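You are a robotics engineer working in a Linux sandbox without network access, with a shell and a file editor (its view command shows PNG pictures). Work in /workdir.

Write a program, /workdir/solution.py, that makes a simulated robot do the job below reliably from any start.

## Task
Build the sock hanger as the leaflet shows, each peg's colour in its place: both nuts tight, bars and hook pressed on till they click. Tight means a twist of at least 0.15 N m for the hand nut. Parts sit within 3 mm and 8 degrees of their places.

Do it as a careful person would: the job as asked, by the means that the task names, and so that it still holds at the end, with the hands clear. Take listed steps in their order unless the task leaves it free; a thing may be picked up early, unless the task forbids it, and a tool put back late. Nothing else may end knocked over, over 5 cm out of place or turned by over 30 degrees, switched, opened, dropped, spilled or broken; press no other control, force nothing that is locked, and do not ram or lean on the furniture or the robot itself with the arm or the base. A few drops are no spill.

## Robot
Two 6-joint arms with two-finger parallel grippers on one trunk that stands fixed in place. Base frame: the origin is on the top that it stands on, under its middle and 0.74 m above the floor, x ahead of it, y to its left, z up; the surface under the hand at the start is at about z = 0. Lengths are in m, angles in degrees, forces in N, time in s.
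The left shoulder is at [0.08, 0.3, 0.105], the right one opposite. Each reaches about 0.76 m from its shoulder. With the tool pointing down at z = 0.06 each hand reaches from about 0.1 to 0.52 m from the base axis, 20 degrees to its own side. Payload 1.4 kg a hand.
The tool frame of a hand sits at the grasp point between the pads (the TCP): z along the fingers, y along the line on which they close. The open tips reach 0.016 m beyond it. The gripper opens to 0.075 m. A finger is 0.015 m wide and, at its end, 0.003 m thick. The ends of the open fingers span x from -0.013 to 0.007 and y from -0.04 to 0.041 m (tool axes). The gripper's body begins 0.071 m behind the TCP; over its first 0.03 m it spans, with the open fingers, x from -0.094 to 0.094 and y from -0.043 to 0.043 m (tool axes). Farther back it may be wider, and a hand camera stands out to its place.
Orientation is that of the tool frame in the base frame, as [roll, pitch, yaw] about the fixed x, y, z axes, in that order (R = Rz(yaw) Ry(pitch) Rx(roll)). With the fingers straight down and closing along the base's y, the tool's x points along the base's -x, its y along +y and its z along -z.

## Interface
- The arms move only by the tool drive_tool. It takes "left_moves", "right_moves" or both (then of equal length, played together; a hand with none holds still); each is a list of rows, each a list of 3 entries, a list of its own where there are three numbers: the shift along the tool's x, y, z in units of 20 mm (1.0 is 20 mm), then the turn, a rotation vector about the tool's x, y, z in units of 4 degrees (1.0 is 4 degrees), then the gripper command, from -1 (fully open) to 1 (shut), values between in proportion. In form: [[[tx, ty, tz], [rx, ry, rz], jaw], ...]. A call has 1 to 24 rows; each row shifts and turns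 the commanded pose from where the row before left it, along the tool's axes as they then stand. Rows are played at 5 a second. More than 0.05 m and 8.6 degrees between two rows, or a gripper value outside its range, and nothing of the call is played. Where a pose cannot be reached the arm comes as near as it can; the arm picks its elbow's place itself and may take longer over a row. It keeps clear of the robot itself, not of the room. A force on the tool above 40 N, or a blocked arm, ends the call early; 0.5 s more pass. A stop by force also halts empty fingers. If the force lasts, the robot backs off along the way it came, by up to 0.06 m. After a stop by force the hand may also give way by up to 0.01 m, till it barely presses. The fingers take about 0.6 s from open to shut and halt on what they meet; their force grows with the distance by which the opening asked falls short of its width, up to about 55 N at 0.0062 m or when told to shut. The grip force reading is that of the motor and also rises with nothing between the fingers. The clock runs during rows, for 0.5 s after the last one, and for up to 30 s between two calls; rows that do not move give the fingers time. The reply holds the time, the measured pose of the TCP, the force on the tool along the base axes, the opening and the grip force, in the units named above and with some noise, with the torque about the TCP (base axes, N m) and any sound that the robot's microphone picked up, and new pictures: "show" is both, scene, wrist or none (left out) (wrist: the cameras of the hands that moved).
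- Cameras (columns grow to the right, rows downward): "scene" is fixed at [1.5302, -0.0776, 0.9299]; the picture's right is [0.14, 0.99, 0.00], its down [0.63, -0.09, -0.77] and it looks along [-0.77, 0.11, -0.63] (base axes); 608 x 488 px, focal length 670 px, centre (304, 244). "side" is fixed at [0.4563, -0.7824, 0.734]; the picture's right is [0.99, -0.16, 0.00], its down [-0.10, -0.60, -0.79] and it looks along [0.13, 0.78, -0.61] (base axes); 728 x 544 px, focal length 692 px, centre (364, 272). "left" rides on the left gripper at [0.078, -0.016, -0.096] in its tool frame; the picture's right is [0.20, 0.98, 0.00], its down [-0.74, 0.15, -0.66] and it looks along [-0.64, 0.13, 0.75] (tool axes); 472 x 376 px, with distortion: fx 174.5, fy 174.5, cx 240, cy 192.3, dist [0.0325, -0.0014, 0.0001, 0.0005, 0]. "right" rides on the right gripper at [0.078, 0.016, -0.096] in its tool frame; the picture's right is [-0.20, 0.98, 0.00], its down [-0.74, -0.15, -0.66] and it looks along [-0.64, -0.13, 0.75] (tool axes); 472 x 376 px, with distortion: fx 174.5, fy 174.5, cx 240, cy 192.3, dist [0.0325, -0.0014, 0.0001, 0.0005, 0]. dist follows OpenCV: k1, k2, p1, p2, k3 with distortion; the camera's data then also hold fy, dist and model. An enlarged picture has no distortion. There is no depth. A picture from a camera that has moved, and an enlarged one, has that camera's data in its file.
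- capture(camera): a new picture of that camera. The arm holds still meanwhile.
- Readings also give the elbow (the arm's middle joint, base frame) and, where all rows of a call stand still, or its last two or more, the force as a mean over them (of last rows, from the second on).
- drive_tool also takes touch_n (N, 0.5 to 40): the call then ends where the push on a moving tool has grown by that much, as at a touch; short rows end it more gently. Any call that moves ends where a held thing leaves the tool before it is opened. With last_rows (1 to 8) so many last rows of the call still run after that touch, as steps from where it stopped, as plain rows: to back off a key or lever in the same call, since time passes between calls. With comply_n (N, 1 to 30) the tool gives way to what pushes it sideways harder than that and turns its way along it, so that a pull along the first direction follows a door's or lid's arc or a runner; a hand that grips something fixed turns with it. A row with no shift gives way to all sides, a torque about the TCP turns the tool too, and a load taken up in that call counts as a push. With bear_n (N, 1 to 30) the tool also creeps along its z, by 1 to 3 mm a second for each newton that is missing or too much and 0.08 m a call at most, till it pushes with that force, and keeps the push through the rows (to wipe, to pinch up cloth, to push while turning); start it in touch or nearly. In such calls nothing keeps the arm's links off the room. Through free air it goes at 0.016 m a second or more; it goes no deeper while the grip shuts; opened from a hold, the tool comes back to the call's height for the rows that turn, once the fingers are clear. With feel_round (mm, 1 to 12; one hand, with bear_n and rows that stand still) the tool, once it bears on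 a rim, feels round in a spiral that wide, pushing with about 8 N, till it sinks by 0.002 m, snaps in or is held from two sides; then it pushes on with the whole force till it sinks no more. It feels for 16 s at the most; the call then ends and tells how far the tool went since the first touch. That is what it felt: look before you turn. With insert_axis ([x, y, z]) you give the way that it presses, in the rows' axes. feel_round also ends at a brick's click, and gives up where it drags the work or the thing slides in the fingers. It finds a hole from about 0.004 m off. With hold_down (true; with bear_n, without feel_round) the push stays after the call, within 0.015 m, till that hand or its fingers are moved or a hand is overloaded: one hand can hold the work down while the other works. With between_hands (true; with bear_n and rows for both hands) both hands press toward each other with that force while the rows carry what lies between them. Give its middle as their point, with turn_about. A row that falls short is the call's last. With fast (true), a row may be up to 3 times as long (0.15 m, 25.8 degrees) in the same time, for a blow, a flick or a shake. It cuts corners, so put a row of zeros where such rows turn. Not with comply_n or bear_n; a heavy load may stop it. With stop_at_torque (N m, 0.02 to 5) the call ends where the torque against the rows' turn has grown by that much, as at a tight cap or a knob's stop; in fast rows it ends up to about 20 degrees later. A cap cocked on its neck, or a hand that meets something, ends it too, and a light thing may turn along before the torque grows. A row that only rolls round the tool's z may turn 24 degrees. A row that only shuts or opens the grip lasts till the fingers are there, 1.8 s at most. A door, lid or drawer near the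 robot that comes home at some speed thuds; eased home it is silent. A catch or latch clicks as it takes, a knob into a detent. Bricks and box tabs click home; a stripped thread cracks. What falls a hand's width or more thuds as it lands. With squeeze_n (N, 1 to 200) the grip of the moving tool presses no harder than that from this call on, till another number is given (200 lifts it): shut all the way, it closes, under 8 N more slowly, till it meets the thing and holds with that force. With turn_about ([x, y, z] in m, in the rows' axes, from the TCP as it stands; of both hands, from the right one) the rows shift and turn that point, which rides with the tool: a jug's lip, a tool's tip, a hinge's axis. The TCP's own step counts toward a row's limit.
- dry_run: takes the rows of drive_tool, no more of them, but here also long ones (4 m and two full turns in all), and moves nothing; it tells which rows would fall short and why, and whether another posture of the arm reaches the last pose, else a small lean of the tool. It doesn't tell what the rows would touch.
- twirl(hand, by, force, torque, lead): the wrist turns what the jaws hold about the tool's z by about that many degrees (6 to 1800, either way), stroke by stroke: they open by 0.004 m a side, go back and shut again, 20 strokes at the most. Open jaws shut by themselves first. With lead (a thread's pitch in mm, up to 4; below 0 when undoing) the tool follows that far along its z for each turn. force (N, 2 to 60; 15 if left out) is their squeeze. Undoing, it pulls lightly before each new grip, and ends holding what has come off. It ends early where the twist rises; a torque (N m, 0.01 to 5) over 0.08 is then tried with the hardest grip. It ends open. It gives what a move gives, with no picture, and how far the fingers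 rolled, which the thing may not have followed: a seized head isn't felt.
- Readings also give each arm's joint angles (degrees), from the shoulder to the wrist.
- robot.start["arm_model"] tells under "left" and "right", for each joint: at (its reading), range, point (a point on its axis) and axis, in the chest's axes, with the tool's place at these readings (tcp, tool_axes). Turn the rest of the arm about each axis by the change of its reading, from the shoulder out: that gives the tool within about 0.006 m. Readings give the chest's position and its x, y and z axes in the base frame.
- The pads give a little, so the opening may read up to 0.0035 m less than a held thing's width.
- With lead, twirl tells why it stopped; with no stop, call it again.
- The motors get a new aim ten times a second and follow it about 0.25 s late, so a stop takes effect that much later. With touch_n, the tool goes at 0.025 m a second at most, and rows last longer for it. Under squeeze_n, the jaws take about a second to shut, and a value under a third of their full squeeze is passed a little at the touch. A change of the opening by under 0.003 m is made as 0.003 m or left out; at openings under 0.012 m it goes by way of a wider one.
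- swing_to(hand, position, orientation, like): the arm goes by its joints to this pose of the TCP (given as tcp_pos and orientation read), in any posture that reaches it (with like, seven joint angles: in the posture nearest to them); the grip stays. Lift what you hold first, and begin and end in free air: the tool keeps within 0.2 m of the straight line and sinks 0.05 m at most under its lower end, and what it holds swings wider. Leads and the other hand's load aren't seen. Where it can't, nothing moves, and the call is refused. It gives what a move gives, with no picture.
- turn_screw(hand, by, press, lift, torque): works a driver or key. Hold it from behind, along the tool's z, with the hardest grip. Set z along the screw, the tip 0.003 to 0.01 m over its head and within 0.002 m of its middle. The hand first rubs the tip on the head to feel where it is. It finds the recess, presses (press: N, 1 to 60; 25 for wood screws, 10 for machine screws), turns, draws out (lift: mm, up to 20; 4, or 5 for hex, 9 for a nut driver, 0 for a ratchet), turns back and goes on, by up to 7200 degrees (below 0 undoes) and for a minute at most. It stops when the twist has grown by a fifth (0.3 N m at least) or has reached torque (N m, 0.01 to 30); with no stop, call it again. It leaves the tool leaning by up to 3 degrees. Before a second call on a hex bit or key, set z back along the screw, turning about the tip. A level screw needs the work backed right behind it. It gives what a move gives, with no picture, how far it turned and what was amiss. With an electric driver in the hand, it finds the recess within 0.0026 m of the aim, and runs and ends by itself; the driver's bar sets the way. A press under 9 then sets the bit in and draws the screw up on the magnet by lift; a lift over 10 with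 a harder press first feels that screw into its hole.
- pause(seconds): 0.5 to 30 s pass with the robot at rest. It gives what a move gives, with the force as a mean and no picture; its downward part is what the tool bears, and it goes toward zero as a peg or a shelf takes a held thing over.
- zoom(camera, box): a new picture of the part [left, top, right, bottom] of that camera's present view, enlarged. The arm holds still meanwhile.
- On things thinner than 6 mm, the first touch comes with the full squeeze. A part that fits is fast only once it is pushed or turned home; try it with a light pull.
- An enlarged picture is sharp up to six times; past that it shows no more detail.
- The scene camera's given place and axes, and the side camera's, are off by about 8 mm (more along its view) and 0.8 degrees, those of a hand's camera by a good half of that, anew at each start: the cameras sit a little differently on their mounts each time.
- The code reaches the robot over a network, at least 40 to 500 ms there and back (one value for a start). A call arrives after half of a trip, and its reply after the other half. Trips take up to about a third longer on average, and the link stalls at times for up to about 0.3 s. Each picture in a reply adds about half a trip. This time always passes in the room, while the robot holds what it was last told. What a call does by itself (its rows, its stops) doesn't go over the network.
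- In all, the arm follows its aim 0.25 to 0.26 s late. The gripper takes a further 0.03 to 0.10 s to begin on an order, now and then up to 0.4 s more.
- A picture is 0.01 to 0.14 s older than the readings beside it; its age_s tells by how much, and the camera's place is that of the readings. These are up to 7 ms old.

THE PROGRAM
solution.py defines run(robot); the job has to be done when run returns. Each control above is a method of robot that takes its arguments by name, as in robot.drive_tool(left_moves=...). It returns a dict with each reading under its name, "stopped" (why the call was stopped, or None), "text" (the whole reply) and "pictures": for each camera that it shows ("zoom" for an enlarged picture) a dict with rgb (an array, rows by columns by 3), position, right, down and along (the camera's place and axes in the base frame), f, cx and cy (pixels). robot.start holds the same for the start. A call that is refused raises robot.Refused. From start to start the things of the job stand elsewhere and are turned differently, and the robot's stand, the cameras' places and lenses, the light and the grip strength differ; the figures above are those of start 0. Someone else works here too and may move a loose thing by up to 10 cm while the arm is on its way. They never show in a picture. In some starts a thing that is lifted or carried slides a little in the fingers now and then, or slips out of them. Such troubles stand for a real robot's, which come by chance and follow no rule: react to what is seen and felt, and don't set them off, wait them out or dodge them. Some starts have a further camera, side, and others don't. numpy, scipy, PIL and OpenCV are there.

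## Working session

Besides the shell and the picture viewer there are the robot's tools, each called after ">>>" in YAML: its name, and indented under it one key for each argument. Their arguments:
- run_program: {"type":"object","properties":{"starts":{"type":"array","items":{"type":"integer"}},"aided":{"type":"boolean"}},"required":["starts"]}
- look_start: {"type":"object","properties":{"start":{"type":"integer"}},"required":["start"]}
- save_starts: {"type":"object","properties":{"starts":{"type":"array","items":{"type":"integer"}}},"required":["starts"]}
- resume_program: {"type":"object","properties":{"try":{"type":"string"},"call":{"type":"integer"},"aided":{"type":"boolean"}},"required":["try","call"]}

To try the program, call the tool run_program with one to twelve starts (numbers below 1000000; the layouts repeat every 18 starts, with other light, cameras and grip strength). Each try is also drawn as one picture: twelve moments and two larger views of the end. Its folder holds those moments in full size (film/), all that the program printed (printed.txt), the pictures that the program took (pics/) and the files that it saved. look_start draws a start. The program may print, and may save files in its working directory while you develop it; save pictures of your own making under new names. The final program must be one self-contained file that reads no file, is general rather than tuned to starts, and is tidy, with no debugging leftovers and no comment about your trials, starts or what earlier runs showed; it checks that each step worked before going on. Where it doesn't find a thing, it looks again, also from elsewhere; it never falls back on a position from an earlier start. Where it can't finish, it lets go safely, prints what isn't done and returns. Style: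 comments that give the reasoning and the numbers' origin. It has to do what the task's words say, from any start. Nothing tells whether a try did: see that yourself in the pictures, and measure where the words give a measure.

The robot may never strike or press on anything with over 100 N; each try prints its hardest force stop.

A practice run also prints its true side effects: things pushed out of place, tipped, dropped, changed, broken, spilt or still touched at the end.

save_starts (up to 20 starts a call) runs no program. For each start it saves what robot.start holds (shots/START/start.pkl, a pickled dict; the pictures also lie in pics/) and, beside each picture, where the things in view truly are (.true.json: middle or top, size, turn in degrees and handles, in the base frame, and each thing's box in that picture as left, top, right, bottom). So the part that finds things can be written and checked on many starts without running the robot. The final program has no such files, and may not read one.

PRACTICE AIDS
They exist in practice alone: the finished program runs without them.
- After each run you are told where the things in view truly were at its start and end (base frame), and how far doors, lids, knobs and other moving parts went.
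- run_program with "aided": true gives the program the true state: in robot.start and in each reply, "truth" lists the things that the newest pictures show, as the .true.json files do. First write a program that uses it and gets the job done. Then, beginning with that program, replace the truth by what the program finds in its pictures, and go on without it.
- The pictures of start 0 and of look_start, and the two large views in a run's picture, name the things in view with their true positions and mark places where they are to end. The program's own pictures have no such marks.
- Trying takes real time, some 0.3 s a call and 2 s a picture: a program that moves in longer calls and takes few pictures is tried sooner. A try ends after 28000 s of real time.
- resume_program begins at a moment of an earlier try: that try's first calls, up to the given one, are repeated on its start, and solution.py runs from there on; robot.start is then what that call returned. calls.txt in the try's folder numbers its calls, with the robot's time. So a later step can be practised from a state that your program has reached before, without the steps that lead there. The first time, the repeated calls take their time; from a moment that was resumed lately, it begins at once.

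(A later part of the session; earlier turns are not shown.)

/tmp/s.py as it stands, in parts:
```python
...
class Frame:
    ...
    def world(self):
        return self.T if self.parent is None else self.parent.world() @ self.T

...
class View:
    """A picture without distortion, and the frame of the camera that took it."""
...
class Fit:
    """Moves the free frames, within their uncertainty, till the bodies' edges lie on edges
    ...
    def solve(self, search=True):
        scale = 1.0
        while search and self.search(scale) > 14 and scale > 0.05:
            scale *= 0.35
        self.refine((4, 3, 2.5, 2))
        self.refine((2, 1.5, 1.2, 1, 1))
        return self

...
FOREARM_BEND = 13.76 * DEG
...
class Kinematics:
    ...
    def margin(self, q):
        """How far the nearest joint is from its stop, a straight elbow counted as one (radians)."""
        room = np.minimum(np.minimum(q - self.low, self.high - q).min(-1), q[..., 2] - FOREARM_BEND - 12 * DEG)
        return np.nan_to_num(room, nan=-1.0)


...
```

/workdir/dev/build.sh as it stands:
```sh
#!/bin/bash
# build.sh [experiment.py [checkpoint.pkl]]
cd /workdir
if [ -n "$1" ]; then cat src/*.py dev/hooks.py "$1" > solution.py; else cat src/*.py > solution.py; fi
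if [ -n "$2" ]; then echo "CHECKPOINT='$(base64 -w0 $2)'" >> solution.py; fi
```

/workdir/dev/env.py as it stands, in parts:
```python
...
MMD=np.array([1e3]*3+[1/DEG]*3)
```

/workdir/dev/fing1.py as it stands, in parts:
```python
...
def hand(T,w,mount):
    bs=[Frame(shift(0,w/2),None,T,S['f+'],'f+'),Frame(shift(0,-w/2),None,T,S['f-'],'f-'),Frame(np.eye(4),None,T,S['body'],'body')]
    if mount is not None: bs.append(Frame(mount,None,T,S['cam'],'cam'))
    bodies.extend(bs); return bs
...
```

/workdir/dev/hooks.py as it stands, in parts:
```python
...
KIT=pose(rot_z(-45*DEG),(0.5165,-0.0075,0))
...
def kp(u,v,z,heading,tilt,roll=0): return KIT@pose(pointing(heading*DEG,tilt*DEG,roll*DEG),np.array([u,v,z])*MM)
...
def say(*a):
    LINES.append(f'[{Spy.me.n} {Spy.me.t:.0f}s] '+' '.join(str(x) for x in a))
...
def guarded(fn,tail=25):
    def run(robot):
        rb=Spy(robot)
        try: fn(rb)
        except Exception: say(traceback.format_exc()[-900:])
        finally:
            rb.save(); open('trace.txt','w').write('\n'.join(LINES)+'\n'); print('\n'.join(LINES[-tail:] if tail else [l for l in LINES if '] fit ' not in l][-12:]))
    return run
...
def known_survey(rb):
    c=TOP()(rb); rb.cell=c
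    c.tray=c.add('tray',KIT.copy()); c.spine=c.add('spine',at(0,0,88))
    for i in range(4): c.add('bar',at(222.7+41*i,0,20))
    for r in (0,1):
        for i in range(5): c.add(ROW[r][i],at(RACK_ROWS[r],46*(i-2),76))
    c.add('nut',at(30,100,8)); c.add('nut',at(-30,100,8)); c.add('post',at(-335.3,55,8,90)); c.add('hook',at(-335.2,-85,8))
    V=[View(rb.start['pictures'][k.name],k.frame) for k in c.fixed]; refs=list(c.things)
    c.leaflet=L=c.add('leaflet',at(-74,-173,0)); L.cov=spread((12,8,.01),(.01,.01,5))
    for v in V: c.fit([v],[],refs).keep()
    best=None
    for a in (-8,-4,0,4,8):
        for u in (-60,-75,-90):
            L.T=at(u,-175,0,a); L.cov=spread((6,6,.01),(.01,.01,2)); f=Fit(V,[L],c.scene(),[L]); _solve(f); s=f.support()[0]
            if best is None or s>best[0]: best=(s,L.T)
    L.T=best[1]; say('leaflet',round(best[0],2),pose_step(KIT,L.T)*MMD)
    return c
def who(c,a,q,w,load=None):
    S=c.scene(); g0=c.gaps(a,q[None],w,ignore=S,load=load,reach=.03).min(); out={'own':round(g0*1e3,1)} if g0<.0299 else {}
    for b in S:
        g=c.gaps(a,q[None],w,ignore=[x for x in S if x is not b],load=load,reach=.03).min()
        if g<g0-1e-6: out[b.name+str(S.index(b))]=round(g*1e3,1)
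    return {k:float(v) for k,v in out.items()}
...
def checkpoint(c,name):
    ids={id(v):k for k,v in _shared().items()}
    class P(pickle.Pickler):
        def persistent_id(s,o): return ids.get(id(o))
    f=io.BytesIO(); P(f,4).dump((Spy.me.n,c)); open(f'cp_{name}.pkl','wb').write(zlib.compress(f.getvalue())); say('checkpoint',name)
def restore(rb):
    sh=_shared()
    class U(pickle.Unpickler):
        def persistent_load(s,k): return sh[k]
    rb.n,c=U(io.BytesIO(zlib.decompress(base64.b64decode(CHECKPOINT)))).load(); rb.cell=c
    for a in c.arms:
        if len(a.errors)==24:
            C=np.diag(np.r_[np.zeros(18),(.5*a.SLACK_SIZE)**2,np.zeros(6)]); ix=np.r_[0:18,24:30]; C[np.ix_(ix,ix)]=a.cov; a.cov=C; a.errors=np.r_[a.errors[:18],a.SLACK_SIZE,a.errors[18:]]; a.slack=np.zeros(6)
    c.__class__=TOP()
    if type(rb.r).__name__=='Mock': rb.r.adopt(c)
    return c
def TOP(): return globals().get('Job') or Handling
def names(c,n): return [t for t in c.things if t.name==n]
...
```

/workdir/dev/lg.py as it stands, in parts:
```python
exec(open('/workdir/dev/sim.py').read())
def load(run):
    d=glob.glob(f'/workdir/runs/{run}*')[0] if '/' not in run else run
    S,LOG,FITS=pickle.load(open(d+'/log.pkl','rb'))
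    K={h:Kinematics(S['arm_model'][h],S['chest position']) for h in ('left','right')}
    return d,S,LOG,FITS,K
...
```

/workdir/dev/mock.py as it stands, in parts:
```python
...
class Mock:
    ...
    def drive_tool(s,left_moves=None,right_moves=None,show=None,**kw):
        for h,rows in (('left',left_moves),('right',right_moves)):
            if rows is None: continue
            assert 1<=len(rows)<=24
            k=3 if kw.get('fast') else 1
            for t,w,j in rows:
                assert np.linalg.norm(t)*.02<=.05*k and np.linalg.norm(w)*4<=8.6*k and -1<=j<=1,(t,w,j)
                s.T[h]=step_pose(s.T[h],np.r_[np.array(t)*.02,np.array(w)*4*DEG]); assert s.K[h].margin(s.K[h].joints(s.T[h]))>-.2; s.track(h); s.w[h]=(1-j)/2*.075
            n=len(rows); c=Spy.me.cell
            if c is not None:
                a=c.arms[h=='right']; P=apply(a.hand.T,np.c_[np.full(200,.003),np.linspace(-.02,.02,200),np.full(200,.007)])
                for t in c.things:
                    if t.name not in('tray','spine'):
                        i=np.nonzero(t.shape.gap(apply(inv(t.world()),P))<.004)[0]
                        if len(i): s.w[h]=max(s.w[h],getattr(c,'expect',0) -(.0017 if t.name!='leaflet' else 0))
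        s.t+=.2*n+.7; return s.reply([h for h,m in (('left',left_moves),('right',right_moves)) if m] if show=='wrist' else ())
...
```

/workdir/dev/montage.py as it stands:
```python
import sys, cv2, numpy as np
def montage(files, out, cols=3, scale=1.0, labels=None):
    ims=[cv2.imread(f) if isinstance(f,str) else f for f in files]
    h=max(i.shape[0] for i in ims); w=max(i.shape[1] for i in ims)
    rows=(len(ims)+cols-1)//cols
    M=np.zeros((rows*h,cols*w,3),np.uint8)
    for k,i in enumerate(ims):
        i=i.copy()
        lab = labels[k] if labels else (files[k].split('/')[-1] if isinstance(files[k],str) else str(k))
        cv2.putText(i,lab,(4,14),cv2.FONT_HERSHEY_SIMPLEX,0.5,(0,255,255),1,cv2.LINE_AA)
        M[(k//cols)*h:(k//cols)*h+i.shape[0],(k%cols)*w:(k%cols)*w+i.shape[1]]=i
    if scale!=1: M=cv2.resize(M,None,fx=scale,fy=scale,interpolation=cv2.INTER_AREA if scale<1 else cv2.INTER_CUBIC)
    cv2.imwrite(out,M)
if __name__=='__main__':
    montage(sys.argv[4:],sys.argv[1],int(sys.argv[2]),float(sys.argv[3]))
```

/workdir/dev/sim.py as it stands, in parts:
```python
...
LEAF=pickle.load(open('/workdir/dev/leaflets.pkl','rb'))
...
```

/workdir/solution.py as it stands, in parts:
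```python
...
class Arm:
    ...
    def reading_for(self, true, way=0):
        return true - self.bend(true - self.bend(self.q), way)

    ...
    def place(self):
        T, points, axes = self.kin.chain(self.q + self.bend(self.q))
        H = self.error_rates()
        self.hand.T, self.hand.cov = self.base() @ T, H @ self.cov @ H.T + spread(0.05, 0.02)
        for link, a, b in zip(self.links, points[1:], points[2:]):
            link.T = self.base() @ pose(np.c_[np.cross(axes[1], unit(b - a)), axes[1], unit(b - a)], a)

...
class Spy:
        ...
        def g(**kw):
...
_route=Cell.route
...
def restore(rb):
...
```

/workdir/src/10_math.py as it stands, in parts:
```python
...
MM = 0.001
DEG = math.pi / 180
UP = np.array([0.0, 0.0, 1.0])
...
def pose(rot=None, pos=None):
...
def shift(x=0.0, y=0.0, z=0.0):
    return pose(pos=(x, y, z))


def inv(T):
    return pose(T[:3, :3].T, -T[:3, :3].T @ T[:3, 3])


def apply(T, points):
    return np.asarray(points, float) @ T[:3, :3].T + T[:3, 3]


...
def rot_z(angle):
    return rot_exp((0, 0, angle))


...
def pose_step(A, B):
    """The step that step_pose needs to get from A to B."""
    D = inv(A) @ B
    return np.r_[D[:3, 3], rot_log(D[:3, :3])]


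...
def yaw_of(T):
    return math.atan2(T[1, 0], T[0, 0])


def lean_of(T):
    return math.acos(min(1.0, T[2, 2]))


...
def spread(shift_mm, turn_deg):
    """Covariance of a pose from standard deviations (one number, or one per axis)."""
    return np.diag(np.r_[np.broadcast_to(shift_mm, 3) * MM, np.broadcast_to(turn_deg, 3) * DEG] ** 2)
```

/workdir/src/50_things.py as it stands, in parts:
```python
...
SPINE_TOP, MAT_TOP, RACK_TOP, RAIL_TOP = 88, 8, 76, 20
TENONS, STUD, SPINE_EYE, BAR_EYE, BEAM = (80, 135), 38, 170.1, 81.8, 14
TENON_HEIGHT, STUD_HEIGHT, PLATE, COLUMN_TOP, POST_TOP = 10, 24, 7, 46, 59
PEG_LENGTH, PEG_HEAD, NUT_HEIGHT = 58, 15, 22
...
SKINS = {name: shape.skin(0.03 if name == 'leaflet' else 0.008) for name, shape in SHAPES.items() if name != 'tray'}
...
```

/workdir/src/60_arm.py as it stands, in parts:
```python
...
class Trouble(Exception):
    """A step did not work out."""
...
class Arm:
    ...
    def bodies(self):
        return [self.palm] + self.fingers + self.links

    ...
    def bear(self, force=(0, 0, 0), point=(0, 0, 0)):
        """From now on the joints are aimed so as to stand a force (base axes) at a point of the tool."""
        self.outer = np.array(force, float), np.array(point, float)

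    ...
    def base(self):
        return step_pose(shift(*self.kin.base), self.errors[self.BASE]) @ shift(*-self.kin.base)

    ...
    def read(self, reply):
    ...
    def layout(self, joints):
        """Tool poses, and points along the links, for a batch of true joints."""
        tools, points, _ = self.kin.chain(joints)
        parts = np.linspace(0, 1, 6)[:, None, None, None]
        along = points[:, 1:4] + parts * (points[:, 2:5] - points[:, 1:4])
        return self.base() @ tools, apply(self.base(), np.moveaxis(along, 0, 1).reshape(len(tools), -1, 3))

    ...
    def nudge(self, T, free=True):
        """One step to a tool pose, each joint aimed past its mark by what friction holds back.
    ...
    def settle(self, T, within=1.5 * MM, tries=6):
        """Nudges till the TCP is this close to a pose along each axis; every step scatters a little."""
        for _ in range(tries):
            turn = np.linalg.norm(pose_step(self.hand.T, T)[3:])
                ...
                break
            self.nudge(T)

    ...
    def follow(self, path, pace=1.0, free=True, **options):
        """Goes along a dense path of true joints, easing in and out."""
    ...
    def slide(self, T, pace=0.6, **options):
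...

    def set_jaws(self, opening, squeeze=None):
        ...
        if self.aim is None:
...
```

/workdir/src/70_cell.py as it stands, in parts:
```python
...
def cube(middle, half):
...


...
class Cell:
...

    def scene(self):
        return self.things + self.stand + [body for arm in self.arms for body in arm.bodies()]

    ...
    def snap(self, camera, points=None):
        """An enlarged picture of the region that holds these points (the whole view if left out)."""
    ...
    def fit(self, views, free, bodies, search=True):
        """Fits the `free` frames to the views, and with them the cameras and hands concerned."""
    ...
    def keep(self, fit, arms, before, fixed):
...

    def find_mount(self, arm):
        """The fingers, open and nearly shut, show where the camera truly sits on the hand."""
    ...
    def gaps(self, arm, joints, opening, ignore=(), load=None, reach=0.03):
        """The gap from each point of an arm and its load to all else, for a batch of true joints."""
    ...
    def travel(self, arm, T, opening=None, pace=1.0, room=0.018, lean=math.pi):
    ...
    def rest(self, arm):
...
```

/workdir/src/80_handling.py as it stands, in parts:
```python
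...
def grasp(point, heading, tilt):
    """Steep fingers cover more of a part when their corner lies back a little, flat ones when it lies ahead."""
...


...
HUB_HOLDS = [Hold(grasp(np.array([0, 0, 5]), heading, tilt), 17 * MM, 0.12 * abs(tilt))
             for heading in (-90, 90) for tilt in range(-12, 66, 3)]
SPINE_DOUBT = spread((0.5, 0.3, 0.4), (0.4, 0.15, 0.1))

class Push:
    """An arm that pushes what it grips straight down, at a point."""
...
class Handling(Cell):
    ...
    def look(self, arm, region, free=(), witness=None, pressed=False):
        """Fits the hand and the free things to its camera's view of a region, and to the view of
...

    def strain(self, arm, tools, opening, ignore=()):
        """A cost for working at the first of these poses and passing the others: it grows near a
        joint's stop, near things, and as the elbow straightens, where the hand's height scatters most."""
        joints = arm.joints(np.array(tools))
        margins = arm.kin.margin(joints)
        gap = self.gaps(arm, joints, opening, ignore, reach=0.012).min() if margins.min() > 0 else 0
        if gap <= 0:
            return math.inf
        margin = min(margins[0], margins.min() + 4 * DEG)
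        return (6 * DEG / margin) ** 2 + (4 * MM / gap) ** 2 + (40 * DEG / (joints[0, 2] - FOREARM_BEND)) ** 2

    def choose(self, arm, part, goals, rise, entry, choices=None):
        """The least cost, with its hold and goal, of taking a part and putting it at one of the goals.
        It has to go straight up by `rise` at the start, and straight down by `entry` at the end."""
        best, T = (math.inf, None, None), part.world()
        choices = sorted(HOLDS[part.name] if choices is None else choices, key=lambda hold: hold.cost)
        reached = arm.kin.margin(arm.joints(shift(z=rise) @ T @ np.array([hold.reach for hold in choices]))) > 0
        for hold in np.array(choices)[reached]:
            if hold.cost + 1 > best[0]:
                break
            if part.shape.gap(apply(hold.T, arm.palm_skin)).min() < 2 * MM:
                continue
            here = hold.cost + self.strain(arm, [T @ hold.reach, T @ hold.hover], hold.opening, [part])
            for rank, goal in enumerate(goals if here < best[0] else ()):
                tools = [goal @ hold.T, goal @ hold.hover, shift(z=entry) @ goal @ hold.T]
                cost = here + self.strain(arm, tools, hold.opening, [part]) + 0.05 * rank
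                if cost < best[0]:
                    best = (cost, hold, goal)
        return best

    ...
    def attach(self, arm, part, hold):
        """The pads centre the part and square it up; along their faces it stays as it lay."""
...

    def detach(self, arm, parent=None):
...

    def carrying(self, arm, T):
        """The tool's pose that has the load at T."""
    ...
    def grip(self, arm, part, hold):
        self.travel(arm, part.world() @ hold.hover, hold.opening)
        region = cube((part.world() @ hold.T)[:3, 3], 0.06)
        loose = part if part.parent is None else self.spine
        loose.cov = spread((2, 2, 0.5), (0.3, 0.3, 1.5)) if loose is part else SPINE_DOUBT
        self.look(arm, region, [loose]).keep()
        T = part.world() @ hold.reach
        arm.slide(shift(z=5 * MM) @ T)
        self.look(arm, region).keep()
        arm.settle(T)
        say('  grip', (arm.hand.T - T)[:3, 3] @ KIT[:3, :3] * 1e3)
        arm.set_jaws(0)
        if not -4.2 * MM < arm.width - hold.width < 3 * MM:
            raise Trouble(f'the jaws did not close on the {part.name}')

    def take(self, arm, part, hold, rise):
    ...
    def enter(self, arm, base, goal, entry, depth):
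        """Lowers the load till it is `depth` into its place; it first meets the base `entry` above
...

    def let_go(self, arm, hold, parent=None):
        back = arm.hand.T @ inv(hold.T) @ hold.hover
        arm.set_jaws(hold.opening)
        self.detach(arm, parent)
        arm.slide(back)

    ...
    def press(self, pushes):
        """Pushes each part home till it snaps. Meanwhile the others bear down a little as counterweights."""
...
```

```bash
cd /workdir
python3 - <<'E'
s=open('/workdir/src/80_handling.py').read()
s=s.replace("loose = part if part.parent is None else self.spine","loose = part if part.parent is self.tray else self.spine")
s=s.replace("    def let_go(self, arm, hold, parent=None):","    def let_go(self, arm, hold, parent):")
s+='''
    # --- turning

    def stroke(self, arm, stud):
        """The longest clockwise stroke round a nut, as tool poses about the foot of its stud.
        The wrist can't stand upright this far out, so the slanting hand has to swing round the stud."""
        headings = math.degrees(math.atan2(*(stud - arm.kin.base)[1::-1])) + np.arange(90, -91, -3)
        best = []
        for tilt in range(35, 61, 5):
            tools = np.array([grasp(np.array([0, 0, PLATE + 11]), heading, tilt) for heading in headings])
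            joints = arm.joints(shift(*stud) @ tools)
            free = (arm.kin.margin(joints) > 5 * DEG) & (joints[:, 2] - FOREARM_BEND > 28 * DEG)
            if free.any():
                free[free] = self.gaps(arm, joints[free], NUT_OPENING, reach=0.012).min(1) > 4 * MM
            for run in np.split(np.arange(len(tools)), np.nonzero(np.diff(free))[0] + 1):
                if free[run[0]] and len(run) > len(best) + 1:
                    best = tools[run]
        return best

    def turn(self, arm, tools, squeeze, pace, **options):
        """One stroke: grips, turns, opens and swings back. Returns how far it turned, and whether it was stopped."""
        arm.settle(tools[0], 2.5 * MM, 3)
        arm.set_jaws(0, squeeze)
        if abs(arm.width - 0.0205) > 2.5 * MM:
            arm.set_jaws(NUT_OPENING)
            raise Trouble('the jaws did not close on the nut')
        start = arm.hand.T
        arm.bear(1.2 * UP)  # else the scatter in height could lift the light hanger off its cradle
        reply = arm.follow(arm.joints(tools), pace, free=False, **options)
        turned = -yaw_of(arm.hand.T @ inv(start))
        say('  turn', squeeze, round(turned / DEG), arm.width, arm.torque, reply['stopped'], [k for k in reply if k.startswith('stop')])
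        arm.bear()
        arm.set_jaws(NUT_OPENING)
        arm.follow(arm.joints(tools[:max(2, round(turned / (3 * DEG)) + 1)][::-1]), 1.25)
        return turned, reply['stopped']
'''
s=s.replace("SPINE_DOUBT = ","NUT_OPENING = 0.034\nSPINE_DOUBT = ")
open('/workdir/src/80_handling.py','w').write(s)
E
cat > src/85_job.py <<'E'


# ---------------------------------------------------------------- the job

def places(x, y, z, turns=(0, 180)):
    return [pose(rot_z(turn * DEG), np.array([x, y, z]) * MM) for turn in turns]


# For each part (mm): how far it is lifted at the start, how far above its place it first meets the
# hanger, and the heights above its place at which it may be let go, to slide down the rest.
WAYS = {'bar': (15, TENON_HEIGHT, [3]), 'post': (15, STUD_HEIGHT, [1]), 'nut': (15, STUD_HEIGHT - PLATE, [10]),
        'hook': (15, POST_TOP - COLUMN_TOP, [5]),
        **dict.fromkeys(('blue', 'yellow', 'red'), (PEG_LENGTH + 8, PEG_LENGTH, [4, 11, 18, 25]))}


class Job(Handling):
    def named(self, name, parent):
        return [thing for thing in self.things if thing.name == name and thing.parent is parent]

    def other(self, arm):
        return self.arms[arm is self.arms[0]]

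    def plan(self, parts, base, goals, arms=None):
        rise, entry, drops = WAYS[parts[0].name]
        best = (math.inf,)
        for drop in drops:
            ends = [base.world() @ shift(z=drop * MM) @ goal for goal in goals]
            for arm in arms or self.arms:
                for part in parts:
                    cost, hold, end = self.choose(arm, part, ends, rise * MM, (entry - drop + 12) * MM, bound=best[0] - drop / 7)
                    if hold is not None:
                        best = (cost + drop / 7, arm, part, hold, goals[end], drop * MM)
        if len(best) == 1:
            raise Trouble(f'neither arm can take the {parts[0].name} to its place')
        say('plan', parts[0].name, round(best[0], 1), best[1].side, best[2].T[:3, 3] * 1e3, best[4][:3, 3] * 1e3, tilt(best[3].reach), best[5])
        return best[1:]

    def check(self, arm, part, goal):
        part.cov, self.spine.cov = spread((1, 1, 4), 1.5), SPINE_DOUBT
        self.look(arm, cube(part.world()[:3, 3], 0.06), [part, self.spine], part).keep()
        say(part.name, pose_step(goal, part.T) * MMD, 'spine', pose_step(shift(z=.088), self.spine.T) * MMD)
        return pose_step(goal, part.T)

    def mount(self, name, goals, arms=None, parts=None):
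        arm, part, hold, goal, drop = self.plan(parts or self.named(name, self.tray), self.spine, goals, arms)
        rise, entry, _ = WAYS[name]
        self.rest(self.other(arm))
        self.take(arm, part, hold, rise * MM)
        self.enter(arm, self.spine, goal, entry * MM, 7 * MM)
        if entry * MM - drop > 9 * MM:
            arm.slide(self.carrying(arm, self.spine.world() @ shift(z=drop) @ goal), 0.3, free=False)
            say('  down', pose_step(self.spine.world() @ goal, part.world()) * MMD, arm.force)
        if name == 'hook':
            self.press([Push(arm, apply(part.world(), (0, 0, 0.01)))])
        self.let_go(arm, hold, self.spine)
        part.T = goal.copy()
        self.check(arm, part, goal)
        return part

    def find_tray(self):
        self.tray.cov = spread((4, 4, 0.01), (0.01, 0.01, 1))
        region = apply(self.tray.world(), cube((0, 0, 0.06), (0.3, 0.12, 0.06)))
        before = self.tray.T
        Fit([self.snap(camera, region) for camera in self.fixed], [t for t in self.things if t is not self.leaflet], self.scene(), [self.tray]).solve()
        say('tray', pose_step(before, self.tray.T) * MMD)

    # --- the steps

    def get_ready(self):
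        left, right = self.arms
        left.slide(shift(z=0.04) @ left.hand.T)
        right.slide(shift(0, -0.01, 0.03) @ right.hand.T)
        self.rest(right)
        self.find_mount(right)
        self.travel(left, np.array([60, -20, 95, 72, 0, 0]) * DEG)
        self.find_mount(left)
        for T in (kp(-300, 30, 190, 30, 25), kp(-30, 60, 150, 10, 45)):
            self.travel(left, T, 0.03)
            self.look(left, None).keep()

    def move_leaflet(self, goals):
        arm, leaflet = self.arms[0], self.leaflet
        self.rest(self.other(arm))
        cost, hold, goal = self.choose(arm, leaflet, goals, 0.035, 0.06)
        goal = goals[goal]

        def see(doubt):
            leaflet.cov = doubt
            region = cube(apply(leaflet.world(), leaflet.shape.middle), (0.23, 0.23, 0.16))
            views = [self.snap(camera, region) for camera in self.fixed]
            if leaflet.parent is None:
                self.fit(views + [self.snap(arm.camera, region)], [leaflet], self.things).keep()
            else:
                Fit(views, [leaflet], self.scene(), [leaflet]).solve()
            say('leaflet', pose_step(goal, leaflet.world()) * MMD)

        self.travel(arm, leaflet.T @ hold.hover, hold.opening)
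        see(spread((5, 5, 0.01), (0.01, 0.01, 1)))
        start = leaflet.T
        arm.slide(start @ hold.reach)
        arm.settle(start @ hold.reach, tries=2)
        arm.set_jaws(0, 200)
        self.attach(arm, leaflet, hold)
        arm.bear(-2.75 * UP, apply(leaflet.T, (0, -0.085, 0.08)))
        arm.slide(self.carrying(arm, shift(z=0.03) @ start), 0.3, free=False)
        see(spread(8, 3))
        self.travel(arm, shift(z=0.06) @ goal @ hold.T, pace=0.6, room=0.025, lean=18 * DEG)
        see(spread(8, 3))
        arm.slide(self.carrying(arm, shift(z=0.02) @ goal), 0.3)
        arm.slide(self.carrying(arm, shift(z=-0.002) @ goal), 0.2, free=False)
        arm.bear()
        arm.nudge(self.carrying(arm, goal), free=False)
        arm.set_jaws(hold.opening)
        self.detach(arm)
        leaflet.T = goal.copy()
        arm.slide(goal @ hold.hover)
        see(spread((6, 6, 0.01), (0.01, 0.01, 2)))

    def park_leaflet(self):
        self.leaflet_home = self.leaflet.T.copy()
        self.move_leaflet([pose(rot_z(a * DEG), (x, y, 0)) @ shift(y=0.085) for a, x, y in ((11, 0.152, 0.568), (15, 0.15, 0.575))])

    def return_leaflet(self):
        self.move_leaflet([self.leaflet_home])
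        self.rest(self.arms[0])

    def set_out_nut(self):
        nut = min(self.named('nut', self.tray), key=lambda nut: nut.T[0, 3])
        arm, nut, hold, goal, _ = self.plan([nut], self.tray, places(0, -100, MAT_TOP - 10, range(0, 360, 20)), self.arms[:1])
        goal = shift(z=0.01) @ goal
        self.take(arm, nut, hold, 0.015)
        self.travel(arm, self.carrying(arm, self.tray.world() @ shift(z=0.015) @ goal))
        nut.cov = spread(1.5, 1.5)
        self.look(arm, cube(nut.world()[:3, 3], 0.06), [nut], nut).keep()
        arm.slide(self.carrying(arm, self.tray.world() @ shift(z=-0.001) @ goal), 0.3, free=False)
        self.let_go(arm, hold, self.tray)
        nut.T = goal.copy()
        self.rest(arm)
        right = self.arms[1]
        for T in (kp(-20, -150, 190, 80, 25), kp(120, -110, 150, 60, 45)):
            self.travel(right, T, 0.03)
            self.look(right, None).keep()

    def put_bars(self):
        self.bars = [self.mount('bar', places(x, 0, 0), self.arms[1:], [min(self.named('bar', self.tray), key=lambda bar: bar.T[0, 3])])
                     for x in (-TENONS[1], -TENONS[0], TENONS[0], TENONS[1])]

    def press_bars(self):
        left, right = self.arms
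        for team in ({right: self.bars[3], left: self.bars[0]}, {right: self.bars[2]}, {right: self.bars[1]}):
            for arm in self.arms:
                if arm not in team:
                    self.rest(arm)
            holds = {}
            for arm, bar in team.items():
                holds[arm] = self.choose(arm, bar, [bar.world()], 0, 0, HUB_HOLDS)[1]
                self.grip(arm, bar, holds[arm])
            say('pressed', self.press([Push(arm, apply(bar.world(), (0, 0, 0.005))) for arm, bar in team.items()]))
            for arm in team:
                arm.set_jaws(holds[arm].opening)
            for arm, bar in team.items():
                arm.slide(bar.world() @ holds[arm].hover)
            self.find_tray()
            for arm, bar in team.items():
                self.check(arm, bar, shift(bar.T[0, 3]) @ pose(rot_z(round(yaw_of(bar.T) / math.pi) * math.pi)))

    def put_post(self):
        self.mount('post', places(0, 0, 0))

    def put_nut(self, side):
        stud = apply(self.spine.world(), (side * STUD * MM, 0, 0))
        strokes = {arm: self.stroke(arm, stud) for arm in self.arms}
        arm = max(self.arms, key=lambda arm: len(strokes[arm]))
        say('strokes', [len(s) * 3 for s in strokes.values()], tilt(strokes[arm][0]))
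        nut = self.mount('nut', places(side * STUD, 0, PLATE, range(0, 360, 20)), [arm])
        to_go = (nut.T[2, 3] / MM - PLATE - 0.3) * 2 * math.pi
        self.travel(arm, shift(*stud) @ shift(z=0.025) @ strokes[arm][0], NUT_OPENING)
        stops = 0
        for count in range(80):
            if count % 5 == 0 or stops:
                nut.cov, self.spine.cov = spread((0.3, 0.3, 1), 0.3), SPINE_DOUBT
                self.look(arm, cube(nut.world()[:3, 3], 0.06), [nut, self.spine]).keep()
                say('nut', nut.T[:3, 3] * 1e3, round(to_go / DEG))
            tools = shift(*apply(self.spine.world(), (side * STUD * MM, 0, 0))) @ strokes[arm]
            if to_go > 0:
                turned, _ = self.turn(arm, tools, 15, 1.25)
            else:
                turned, stopped = self.turn(arm, tools, 40, 0.8, stop_at_torque=0.3)
                stops = stops + 1 if stopped else 0
                if stops == 2:
                    break
            to_go -= turned
            nut.T[2, 3] = max(PLATE * MM, nut.T[2, 3] - turned / (2 * math.pi) * MM)
        arm.slide(shift(z=0.025) @ tools[0])
        self.find_tray()

    def put_pegs(self, colour, eyes):
        for x, y in eyes:
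            self.mount(colour, places(x, y, BEAM if y else 0))

    def put_hook(self):
        self.mount('hook', places(0, 0, COLUMN_TOP, [0]))

    def steps(self):
        def eyes(x):
            return [(x, BAR_EYE), (x, -BAR_EYE), (-x, -BAR_EYE), (-x, BAR_EYE)]

        return [('ready', self.get_ready), ('parked', self.park_leaflet), ('staged', self.set_out_nut), ('loose', self.put_bars),
                ('bars', self.press_bars), ('post', self.put_post), ('nut1', lambda: self.put_nut(-1)), ('nut2', lambda: self.put_nut(1)),
                ('blue', lambda: self.put_pegs('blue', eyes(TENONS[1]))), ('yellow', lambda: self.put_pegs('yellow', eyes(TENONS[0]))),
                ('red', lambda: self.put_pegs('red', [(SPINE_EYE, 0), (-SPINE_EYE, 0)])), ('hook', self.put_hook),
                ('back', self.return_leaflet)]
E
python3 - <<'E'
s=open('/workdir/src/80_handling.py').read()
s=s.replace("def choose(self, arm, part, goals, rise, entry, choices=None):","def choose(self, arm, part, goals, rise, entry, choices=None, bound=math.inf):")
s=s.replace("best, T = (math.inf, None, None), part.world()","best, T = (bound, None, None), part.world()")
s=s.replace("best = (cost, hold, goal)","best = (cost, hold, rank)")
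s=s.replace("        arm.set_jaws(0)\n        if not","        arm.set_jaws(0, 200)\n        if not")
open('/workdir/src/80_handling.py','w').write(s)
s=open('/workdir/dev/hooks.py').read()
s=s.replace("    V=[View(rb.start","    for t in c.things[1:]: t.T=inv(KIT)@t.T; t.parent=c.tray\n    V=[View(rb.start")
s=s.replace("    c.__class__=TOP()\n","    c.__class__=TOP()\n    for t in c.things[1:]:\n        if t.parent is None and t is not c.leaflet: t.T=inv(c.tray.T)@t.T; t.parent=c.tray\n")
s+='''
def stages(c,first=None,last=None,skip=()):
    S=c.steps(); N=[n for n,f in S]
    for n,f in S[N.index(first) if first else 0:N.index(last)+1 if last else None]:
        if n not in skip: t=time.process_time(); f(); checkpoint(c,n); say('cpu',round(time.process_time()-t))
'''
open('/workdir/dev/hooks.py','w').write(s)
s=open('/workdir/dev/sim.py').read()
s=s.replace("    v=LEAF","    for t in c.things[1:]: t.T=inv(KIT)@t.T; t.parent=c.tray\n    v=LEAF")
open('/workdir/dev/sim.py','w').write(s)
s=open('/workdir/dev/mock.py').read()
s=s.replace("# blank","_t=Handling.turn\ndef _turn(self,arm,tools,sq,pace,**k):\n    self.expect=.022; t,s=_t(self,arm,tools,sq,pace,**k); return t,bool(k)\nHandling.turn=_turn\n_ml=Job.move_leaflet\ndef _mv(self,*a): self.expect=.003; _ml(self,*a)\nJob.move_leaflet=_mv\n# blank")
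s=s.replace("<.004)[0]","<.006)[0]")
open('/workdir/dev/mock.py','w').write(s)
E
cat > dev/e22.py <<'E'
def main(rb): stages(known_survey(rb))
run=guarded(main,0)
E
dev/build.sh dev/e22.py && time python3 dev/mock.py 2 | tail -14; grep -E "plan|cpu [0-9]|strokes|checkpoint" /tmp/trace.txt | cut -c1-170
```

```text
  File "solution.py", line 1789, in stages
    if n not in skip: t=time.process_time(); f(); checkpoint(c,n); say('cpu',round(time.process_time()-t))
                                             ~^^
  File "solution.py", line 1621, in put_post
    self.mount('post', places(0, 0, 0))
    ~~~~~~~~~~^^^^^^^^^^^^^^^^^^^^^^^^^
  File "solution.py", line 1498, in mount
    arm, part, hold, goal, drop = self.plan(parts or self.named(name, self.tray), self.spine, goals, arms)
                                  ~~~~~~~~~^^^^^^^^^^^^^^^^^^^^^^^^^^^^^^^^^^^^^^^^^^^^^^^^^^^^^^^^^^^^^^^
  File "solution.py", line 1487, in plan
    raise Trouble(f'neither arm can take the {parts[0].name} to its place')
Trouble: neither arm can take the post to its place

mock ok: calls 215 pictures 84 time 226 cpu 13.0
[18 23s] checkpoint ready
[18 23s] cpu 0
[40 54s] checkpoint parked
[40 54s] cpu 3
[40 54s] plan nut 2.8 left [-30. 100.   8.] [   0. -100.   -2.] (41, 10, array([-1., -0.,  8.])) 0.01
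[60 86s] checkpoint staged
[60 86s] cpu 1
[60 86s] plan bar 2.6 right [222.7   0.   20. ] [-135.    0.    0.] (53, 90, array([  0., -24.,   2.])) 0.003
[80 102s] plan bar 3.0 right [263.7   0.   20. ] [-80.   0.   0.] (56, 90, array([  0., -24.,   2.])) 0.003
[100 120s] plan bar 3.7 right [304.7   0.   20. ] [80.  0.  0.] (56, 90, array([  0., -83.,   2.])) 0.003
[120 138s] plan bar 5.4 right [345.7   0.   20. ] [135.   0.   0.] (56, 84, array([  0., -83.,   2.])) 0.003
[140 155s] checkpoint loose
[140 155s] cpu 4
[215 225s] checkpoint bars
[215 225s] cpu 3
    if n not in skip: t=time.process_time(); f(); checkpoint(c,n); say('cpu',round(time.process_time()-t))
    arm, part, hold, goal, drop = self.plan(parts or self.named(name, self.tray), self.spine, goals, arms)
  File "solution.py", line 1487, in plan
real	0m13.859s
user	0m15.307s
sys	0m0.242s
```

```bash
cd /workdir && python3 - <<'E'
s=open('/workdir/src/80_handling.py').read()
s=s.replace("gap = self.gaps(arm, joints, opening, ignore, reach=0.012).min()","gap = self.gaps(arm, joints, opening, ignore + self.other(arm).bodies(), reach=0.012).min()")
s=s.replace("def strain(self, arm, tools, opening, ignore=()):","def strain(self, arm, tools, opening, ignore):")
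s=s.replace("self.gaps(arm, joints[free], NUT_OPENING, reach=0.012)","self.gaps(arm, joints[free], NUT_OPENING, self.other(arm).bodies(), reach=0.012)")
open('/workdir/src/80_handling.py','w').write(s)
s=open('/workdir/src/85_job.py').read()
o="""    def other(self, arm):
        return self.arms[arm is self.arms[0]]

"""
s=s.replace(o,""); open('/workdir/src/85_job.py','w').write(s)
s=open('/workdir/src/70_cell.py').read()
s=s.replace("    def scene(self):",o+"    def scene(self):"); open('/workdir/src/70_cell.py','w').write(s)
E
dev/build.sh dev/e22.py && time python3 dev/mock.py 2 | tail -8; grep -E "plan|cpu [0-9]|strokes|noroute" /tmp/trace.txt | cut -c1-170 | tail -n +11
```

```text
  File "solution.py", line 1498, in mount
    arm, part, hold, goal, drop = self.plan(parts or self.named(name, self.tray), self.spine, goals, arms)
                                  ~~~~~~~~~^^^^^^^^^^^^^^^^^^^^^^^^^^^^^^^^^^^^^^^^^^^^^^^^^^^^^^^^^^^^^^^
  File "solution.py", line 1487, in plan
    raise Trouble(f'neither arm can take the {parts[0].name} to its place')
Trouble: neither arm can take the nut to its place

mock ok: calls 275 pictures 108 time 304 cpu 16.4
[215 225s] plan post 1.6 left [-335.3   55.     8. ] [0. 0. 0.] (50, -30, array([ 1., -1., 22.])) 0.001
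[238 252s] cpu 2
[238 252s] strokes [135, 90] (50, 33, array([ 1.,  1., 18.]))
[238 252s] plan nut 2.7 left [   0. -100.    8.] [-38.   0.   7.] (38, 0, array([-1.,  0.,  8.])) 0.01
[275 303s] cpu 2
[275 303s] strokes [30, 66] (55, 89, array([ 0.,  2., 18.]))
    arm, part, hold, goal, drop = self.plan(parts or self.named(name, self.tray), self.spine, goals, arms)
  File "solution.py", line 1487, in plan
real	0m17.179s
user	0m18.938s
sys	0m0.192s
```

```bash
cd /workdir && sed -i "s/('nut1', lambda: self.put_nut(-1)), ('nut2', lambda: self.put_nut(1))/('nut1', lambda: self.put_nut(1)), ('nut2', lambda: self.put_nut(-1))/" src/85_job.py && dev/build.sh dev/e22.py && time python3 dev/mock.py 2 | tail -8; grep -E "plan|cpu [0-9]|strokes|noroute" /tmp/trace.txt | cut -c1-170 | tail -n +11
```

```text
  File "solution.py", line 1749, in _rt
    try: return _route(self,arm,goal,opening,*a)
                ~~~~~~^^^^^^^^^^^^^^^^^^^^^^^^^^
  File "solution.py", line 1159, in route
    raise Trouble(f'no free way for the {arm.side} arm')
Trouble: no free way for the left arm

mock ok: calls 569 pictures 237 time 625 cpu 84.8
[215 225s] plan post 1.6 left [-335.3   55.     8. ] [0. 0. 0.] (50, -30, array([ 1., -1., 22.])) 0.001
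[238 252s] cpu 2
[238 252s] strokes [30, 66] (55, 89, array([ 0.,  2., 18.]))
[238 252s] plan nut 2.9 right [   0. -100.    8.] [38.  0.  7.] (47, 90, array([0., 0., 8.])) 0.01
[275 299s] cpu 3
[275 299s] strokes [135, 90] (50, 33, array([ 1.,  1., 18.]))
[275 299s] plan nut 3.1 left [ 30. 100.   8.] [-38.   0.   7.] (50, -10, array([ 1., -0.,  8.])) 0.01
[314 359s] cpu 3
[314 359s] plan blue 7.8 left [-272.    0.   76.] [135.   81.8  14. ] (71, 0, array([5., 0., 2.])) 0.004
[335 381s] plan blue 3.0 right [-228.  -92.   76.] [135.  -81.8  14. ] (44, 90, array([-0., -0.,  2.])) 0.004
[358 409s] plan blue 3.2 right [-228.   46.   76.] [-135.   -81.8   14. ] (50, 90, array([0., 1., 2.])) 0.004
[379 428s] plan blue 3.6 left [-228.   92.   76.] [-135.    81.8   14. ] (44, 90, array([-0., -0.,  2.])) 0.004
[402 453s] cpu 13
[402 453s] plan yellow 7.0 right [-272.  -92.   76.] [80.  81.8 14. ] (59, 90, array([0., 3., 2.])) 0.025
[425 480s] plan yellow 2.9 right [-228.  -46.   76.] [ 80.  -81.8  14. ] (41, 90, array([-0., -1.,  2.])) 0.004
[446 500s] plan yellow 3.0 right [-228.    0.   76.] [-80.  -81.8  14. ] (41, 90, array([-0., -1.,  2.])) 0.004
[467 519s] plan yellow 4.6 right [-272.   46.   76.] [-80.   81.8  14. ] (50, 90, array([0., 1., 2.])) 0.004
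[488 540s] cpu 14
[488 540s] plan red 3.5 right [-272.  -46.   76.] [170.1   0.    0. ] (59, 90, array([0., 3., 2.])) 0.004
[509 560s] plan red 3.8 left [-272.   92.   76.] [-170.1    0.     0. ] (41, 90, array([-0., -1.,  2.])) 0.004
[531 583s] cpu 3
[531 583s] plan hook 3.3 left [-335.2  -85.     8. ] [ 0.  0. 46.] (50, -20, array([ 1., -0.,  4.])) 0.005
[559 612s] cpu 2
[569 624s] noroute [ 98.55 -38.95 115.96  55.3   68.6   76.55] {}
[569 624s] noroute [-84.29  27.96  54.18  35.81 -53.02   8.43] {'trunk21': 22.1}
[569 624s] route cpu 33.5
real	1m25.993s
user	1m27.786s
sys	0m1.143s
```

```bash
cd /workdir && cat dev/env.py | head -30; ls /tmp/cp_*; cat > /tmp/t.py <<'E'
import sys,os,pickle,zlib,io
os.chdir('/workdir')
src=open('solution.py').read(); exec(compile(src,'solution.py','exec'))
class R0:
    class Refused(Exception): pass
    start=pickle.load(open('/workdir/shots/2/start.pkl','rb'))
rb=Spy(R0())
def cp(f):
    global CHECKPOINT
    CHECKPOINT=base64.b64encode(open(f,'rb').read()); return restore(rb)
def put(a,q,w=None):
    q=a.joints(q) if np.ndim(q)==2 else q
    a.q=a.reading_for(q); a.q=a.reading_for(q); a.place()
    if w is not None:
        a.width=w
        for f,s in zip(a.fingers,(-1,1)): f.T=shift(y=s*w/2)
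E
cp /tmp/t.py dev/off.py; cat > /tmp/t2.py <<'E'
exec(open('/workdir/dev/off.py').read())
for name in ('parked','hook'):
  c=cp(f'/tmp/cp_{name}.pkl'); L,R=c.arms; lf=c.leaflet; put(R,c.HOME['right']); P=lf.T.copy(); H=c.leaflet_home
  cost,hold,_=c.choose(L,lf,[H],.035,.06); print(cost,tilt(hold.T))
  lf.parent=L.hand; lf.T=inv(hold.T); L.load=lf
  for A,B in ((shift(z=.03)@H,shift(z=.06)@P),(shift(z=.03)@P,shift(z=.06)@H),(shift(z=.06)@P,shift(z=.03)@H),(shift(z=.06)@P,shift(z=.06)@H)):
    put(L,A@hold.T,.002); t=time.time()
    try:
        path=_route(c,L,L.joints(B@hold.T),.002,.025,18*DEG); g=c.gaps(L,path,.002,load=lf).min(1); print(name,'ok',len(path),g[::8]*1e3,round(time.time()-t,1))
    except Trouble: print(name,'fail',round(time.time()-t,1))
E
python3 /tmp/t2.py
```

```text
import sys,os,json,glob,pickle,time,itertools
SRC=sorted(glob.glob('/workdir/src/*.py'))
for _f in SRC: exec(compile(open(_f).read(),_f,'exec'))
np.set_printoptions(precision=2,suppress=True,linewidth=190)
sys.path.insert(0,'/workdir/dev')
from montage import montage
KIT=pose(rot_z(-45*DEG),(0.5165,-0.0075,0))
def at(u,v,z,a=0): return KIT@pose(rot_z(a*DEG),np.array([u,v,z])*MM)
def loadpic(f):
    j=json.load(open(f[:-4]+'.json')); j['rgb']=cv2.imread(f)[:,:,::-1].copy()
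    if 'dist' in j:
        K=np.array([[j['f'],0,j['cx']-.5],[0,j['fy'],j['cy']-.5],[0,0,1]]); j['rgb']=cv2.undistort(j['rgb'],K,np.array(j['dist']))
    return j
def overlay(view,bodies,scene,scale=1,spacing=3):
    im=cv2.resize(view.rgb[:,:,::-1].copy(),None,fx=scale,fy=scale,interpolation=cv2.INTER_CUBIC)
    scene=[b for b in scene if view.shows(b)]
    for b in bodies:
        if not view.shows(b): continue
        o=Outline(view,b,scene,spacing/scale)
        for (u,v),pl in zip(o.start,o.plain):
            im[min(int((v+.5)*scale),im.shape[0]-1),min(int((u+.5)*scale),im.shape[1]-1)]=(0,255,0) if pl else (255,0,255)
            if scale<=1: im[min(int((v+.5)*scale)+1,im.shape[0]-1),min(int((u+.5)*scale),im.shape[1]-1)]=(0,255,0) if pl else (255,0,255)
    return im
MMD=np.array([1e3]*3+[1/DEG]*3)
/tmp/cp_above.pkl
/tmp/cp_bars.pkl
/tmp/cp_blue.pkl
/tmp/cp_hook.pkl
/tmp/cp_loose-135.pkl
/tmp/cp_loose-80.pkl
/tmp/cp_loose.pkl
/tmp/cp_loose135.pkl
/tmp/cp_loose80.pkl
/tmp/cp_near.pkl
/tmp/cp_nut.pkl
/tmp/cp_nut1.pkl
/tmp/cp_nut2.pkl
/tmp/cp_on.pkl
/tmp/cp_parked.pkl
/tmp/cp_post.pkl
/tmp/cp_r0.pkl
/tmp/cp_ready.pkl
/tmp/cp_red.pkl
/tmp/cp_staged.pkl
/tmp/cp_turned.pkl
/tmp/cp_yellow.pkl
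2.359183351757327 (74, 10, array([  13., -140.,  244.]))
parked ok 161 [22.79 30.   30.   28.78 30.   30.   29.03 29.37 30.   30.   28.86 30.   30.   30.   30.   30.   30.   30.   30.   29.31 23.51] 1.8
parked ok 165 [23.51 30.   30.   30.   30.   30.   30.   30.   30.   30.   30.   30.   30.   29.36 28.99 29.19 30.   30.   30.   30.   28.25] 3.2
parked ok 161 [23.51 29.31 30.   30.   30.   30.   30.   30.   30.   30.   28.86 30.   30.   29.37 29.03 30.   30.   28.78 30.   30.   22.79] 1.5
parked ok 163 [23.51 29.26 30.   30.   30.   30.   30.   30.   30.   30.   30.   30.   30.   29.23 28.99 29.05 30.   29.81 30.   30.   28.3 ] 1.5
2.359183351757327 (74, 10, array([  13., -140.,  244.]))
hook ok 168 [22.79 30.   30.   30.   30.   28.83 29.   29.02 29.5  30.   30.   30.   30.   30.   30.   30.   30.   30.   30.   30.   29.05] 4.6
hook fail 26.4
hook ok 166 [23.51 29.31 30.   30.   30.   30.   30.   30.   30.   30.   29.68 30.   30.   29.31 29.01 28.99 28.81 30.   30.   30.   30.  ] 4.4
hook fail 24.8
```

```bash
cd /workdir && cat > /tmp/t2.py <<'E'
exec(open('/workdir/dev/off.py').read())
for name in ('parked','hook'):
  c=cp(f'/tmp/cp_{name}.pkl'); L,R=c.arms; lf=c.leaflet; put(R,c.HOME['right']); P=lf.T.copy(); H=c.leaflet_home
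  cost,hold,_=c.choose(L,lf,[H],.035,.06)
  lf.parent=L.hand; lf.T=inv(hold.T); L.load=lf
  for A,B in ((shift(z=.06)@P,shift(z=.03)@H),):
    put(L,A@hold.T,.002); t=time.time()
    path=_route(c,L,L.joints(B@hold.T),.002,.025,18*DEG)
    for q in path[::12]:
        T=L.layout(q[None])[0][0]@lf.T; print(q/DEG,T[:3,3]*1e3,round(yaw_of(T)/DEG),round(lean_of(T)/DEG),round(apply(T,SKINS['leaflet'])[:,2].min()*1e3),who(c,L,q,.002,lf))
E
python3 /tmp/t2.py
```

```text
[ 98.55 -35.35 108.16  63.65  67.11  75.52] [128.  657.1  60. ] 15 0 60 {'foot22': 23.5}
[ 90.   -49.74 106.6   62.33  61.59  72.04] [145.09 649.68 145.64] 12 14 98 {'foot22': 29.4}
[ 74.46 -50.07 102.98  59.32  51.33  66.24] [176.6  640.61 173.69] 7 17 116 {}
[ 59.44 -44.52  99.01  55.89  41.41  61.16] [217.3  639.88 180.34] 2 15 123 {}
[ 44.22 -39.31  95.41  52.92  31.37  55.58] [266.11 625.24 182.39] -2 13 130 {}
[ 28.91 -34.26  91.86  49.84  21.46  50.03] [322.13 596.21 186.3 ] -6 12 141 {}
[ 13.7  -29.22  88.3   45.02  11.73  44.87] [389.12 553.05 200.57] -11 10 164 {}
[ -1.38 -24.22  84.77  40.74   1.41  39.41] [445.52 487.34 208.68] -15 9 168 {}
[-16.88 -19.1   81.13  39.54  -7.6   33.15] [476.13 391.01 196.96] -20 6 168 {}
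[-32.42 -13.93  77.44  34.43 -14.07  25.44] [503.5  251.37 196.66] -27 10 164 {'own': 29.0}
[-47.79  -8.7   74.15  29.44 -21.9   18.08] [489.69 108.22 194.75] -32 16 149 {}
[-62.9   -3.21  72.07  27.56 -33.66  14.84] [441.94  21.1  177.3 ] -35 17 134 {}
[-76.02   4.03  68.17  28.42 -47.19  11.38] [383.71 -29.23 153.51] -35 15 117 {}
[-82.6   19.6   65.68  27.83 -52.91   8.83] [347.68 -66.77  66.6 ] -36 5 56 {'trunk21': 28.3}
[ 98.55 -35.35 108.16  63.65  67.11  75.52] [128.  657.1  60. ] 15 0 60 {'foot22': 23.5}
[ 89.63 -49.54 106.5   62.24  61.34  71.89] [145.8 649.7 145.2] 12 14 98 {'foot22': 29.6}
[ 74.05 -49.95 102.87  59.22  51.06  66.11] [177.56 640.65 174.08] 7 17 116 {}
[ 58.99 -44.38  98.91  55.81  41.11  60.99] [218.59 639.52 180.38] 2 15 123 {}
[ 43.75 -39.15  95.29  52.83  31.05  55.4 ] [267.7  624.55 182.44] -2 13 130 {}
[ 28.4  -34.09  91.74  49.7   21.14  49.85] [324.28 595.06 186.59] -7 12 141 {}
[ 13.16 -29.08  88.15  44.8   11.38  44.73] [391.74 551.26 201.78] -11 11 164 {}
[ -1.99 -23.99  84.62  40.4    1.35  39.38] [449.83 483.34 210.09] -15 9 168 {}
[-17.39 -18.63  81.08  38.88  -7.76  32.47] [480.04 383.67 195.32] -20 6 167 {}
[-32.78 -14.62  77.03  33.07 -15.55  23.22] [504.47 241.46 205.77] -25 13 165 {'own': 29.0}
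[-49.83 -14.86  75.78  32.23 -17.3   20.03] [464.61 103.09 214.84] -39 17 164 {'own': 28.9}
[-63.72 -10.57  75.07  30.42 -24.01  17.24] [416.16  14.15 195.45] -46 17 149 {}
[-72.62  -1.78  71.1   27.47 -42.72  14.23] [402.15  -6.35 177.68] -36 17 133 {}
[-80.7   10.97  65.71  28.41 -50.79  10.18] [359.99 -57.9  123.31] -36 11 96 {}
```

```bash
cd /workdir && python3 - <<'E'
s=open('/workdir/src/85_job.py').read()
s=s.replace("""('hook', self.put_hook),
                ('back', self.return_leaflet)]""","""('back', self.return_leaflet),
                ('hook', self.put_hook)]""")
s=s.replace("""        self.move_leaflet([self.leaflet_home])
        self.rest(self.arms[0])
""","""        self.move_leaflet([self.leaflet_home])
""")
s=s.replace("""places(0, 0, COLUMN_TOP, [0]))
""","""places(0, 0, COLUMN_TOP, [0]), self.arms[:1])
        self.rest(self.arms[0])
""")
open('/workdir/src/85_job.py','w').write(s)
E
dev/build.sh dev/e22.py && time python3 dev/mock.py 3 | tail -8; grep -E "plan|cpu [0-9]|strokes|noroute" /tmp/trace.txt | cut -c1-170 | tail -n 6
```

```text
[573 637s]   push left 10 [-38.04  -3.99 -78.83] [-4.05 13.36  1.94] [0.7 0.4 0.1] [ 0.23 -0.24  0.45  0.02  0.38 -0.3 ]
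[574 638s]   push left 4 [-15.62  -2.02 -45.84] [-1.14  6.    0.64] [0.7 0.4 0.1] [-0.23 -0.85 -0.45 -0.48  0.38  0.3 ]
[575 639s]   push left 1.5 [ -2.84   0.05 -13.09] [-0.26  1.55  0.22] [0.7 0.4 0.1] [ 0.   -0.85 -0.45  0.38  0.38 -0.02]
[576 640s]   push left 0 [-0.81 -0.52 -1.02] [-0.15  0.24 -0.05] [0.7 0.4 0.1] [ 0.   -0.85 -0.45  0.48  0.38 -0.01]
[580 642s] hook [0. 0. 0. 0. 0. 0.] spine [0. 0. 0. 0. 0. 0.]
[581 646s] checkpoint hook
[581 646s] cpu 2
mock ok: calls 581 pictures 242 time 646 cpu 50.8
[508 558s] plan red 3.8 left [-272.   92.   76.] [-170.1    0.     0. ] (41, 90, array([-0., -1.,  2.])) 0.004
[530 581s] cpu 3
[540 593s] route cpu 2.5
[553 614s] cpu 4
[553 614s] plan hook 3.3 left [-335.2  -85.     8. ] [ 0.  0. 46.] (50, -20, array([ 1., -0.,  4.])) 0.005
[581 646s] cpu 2
real	0m51.559s
user	0m55.297s
sys	0m0.254s
```

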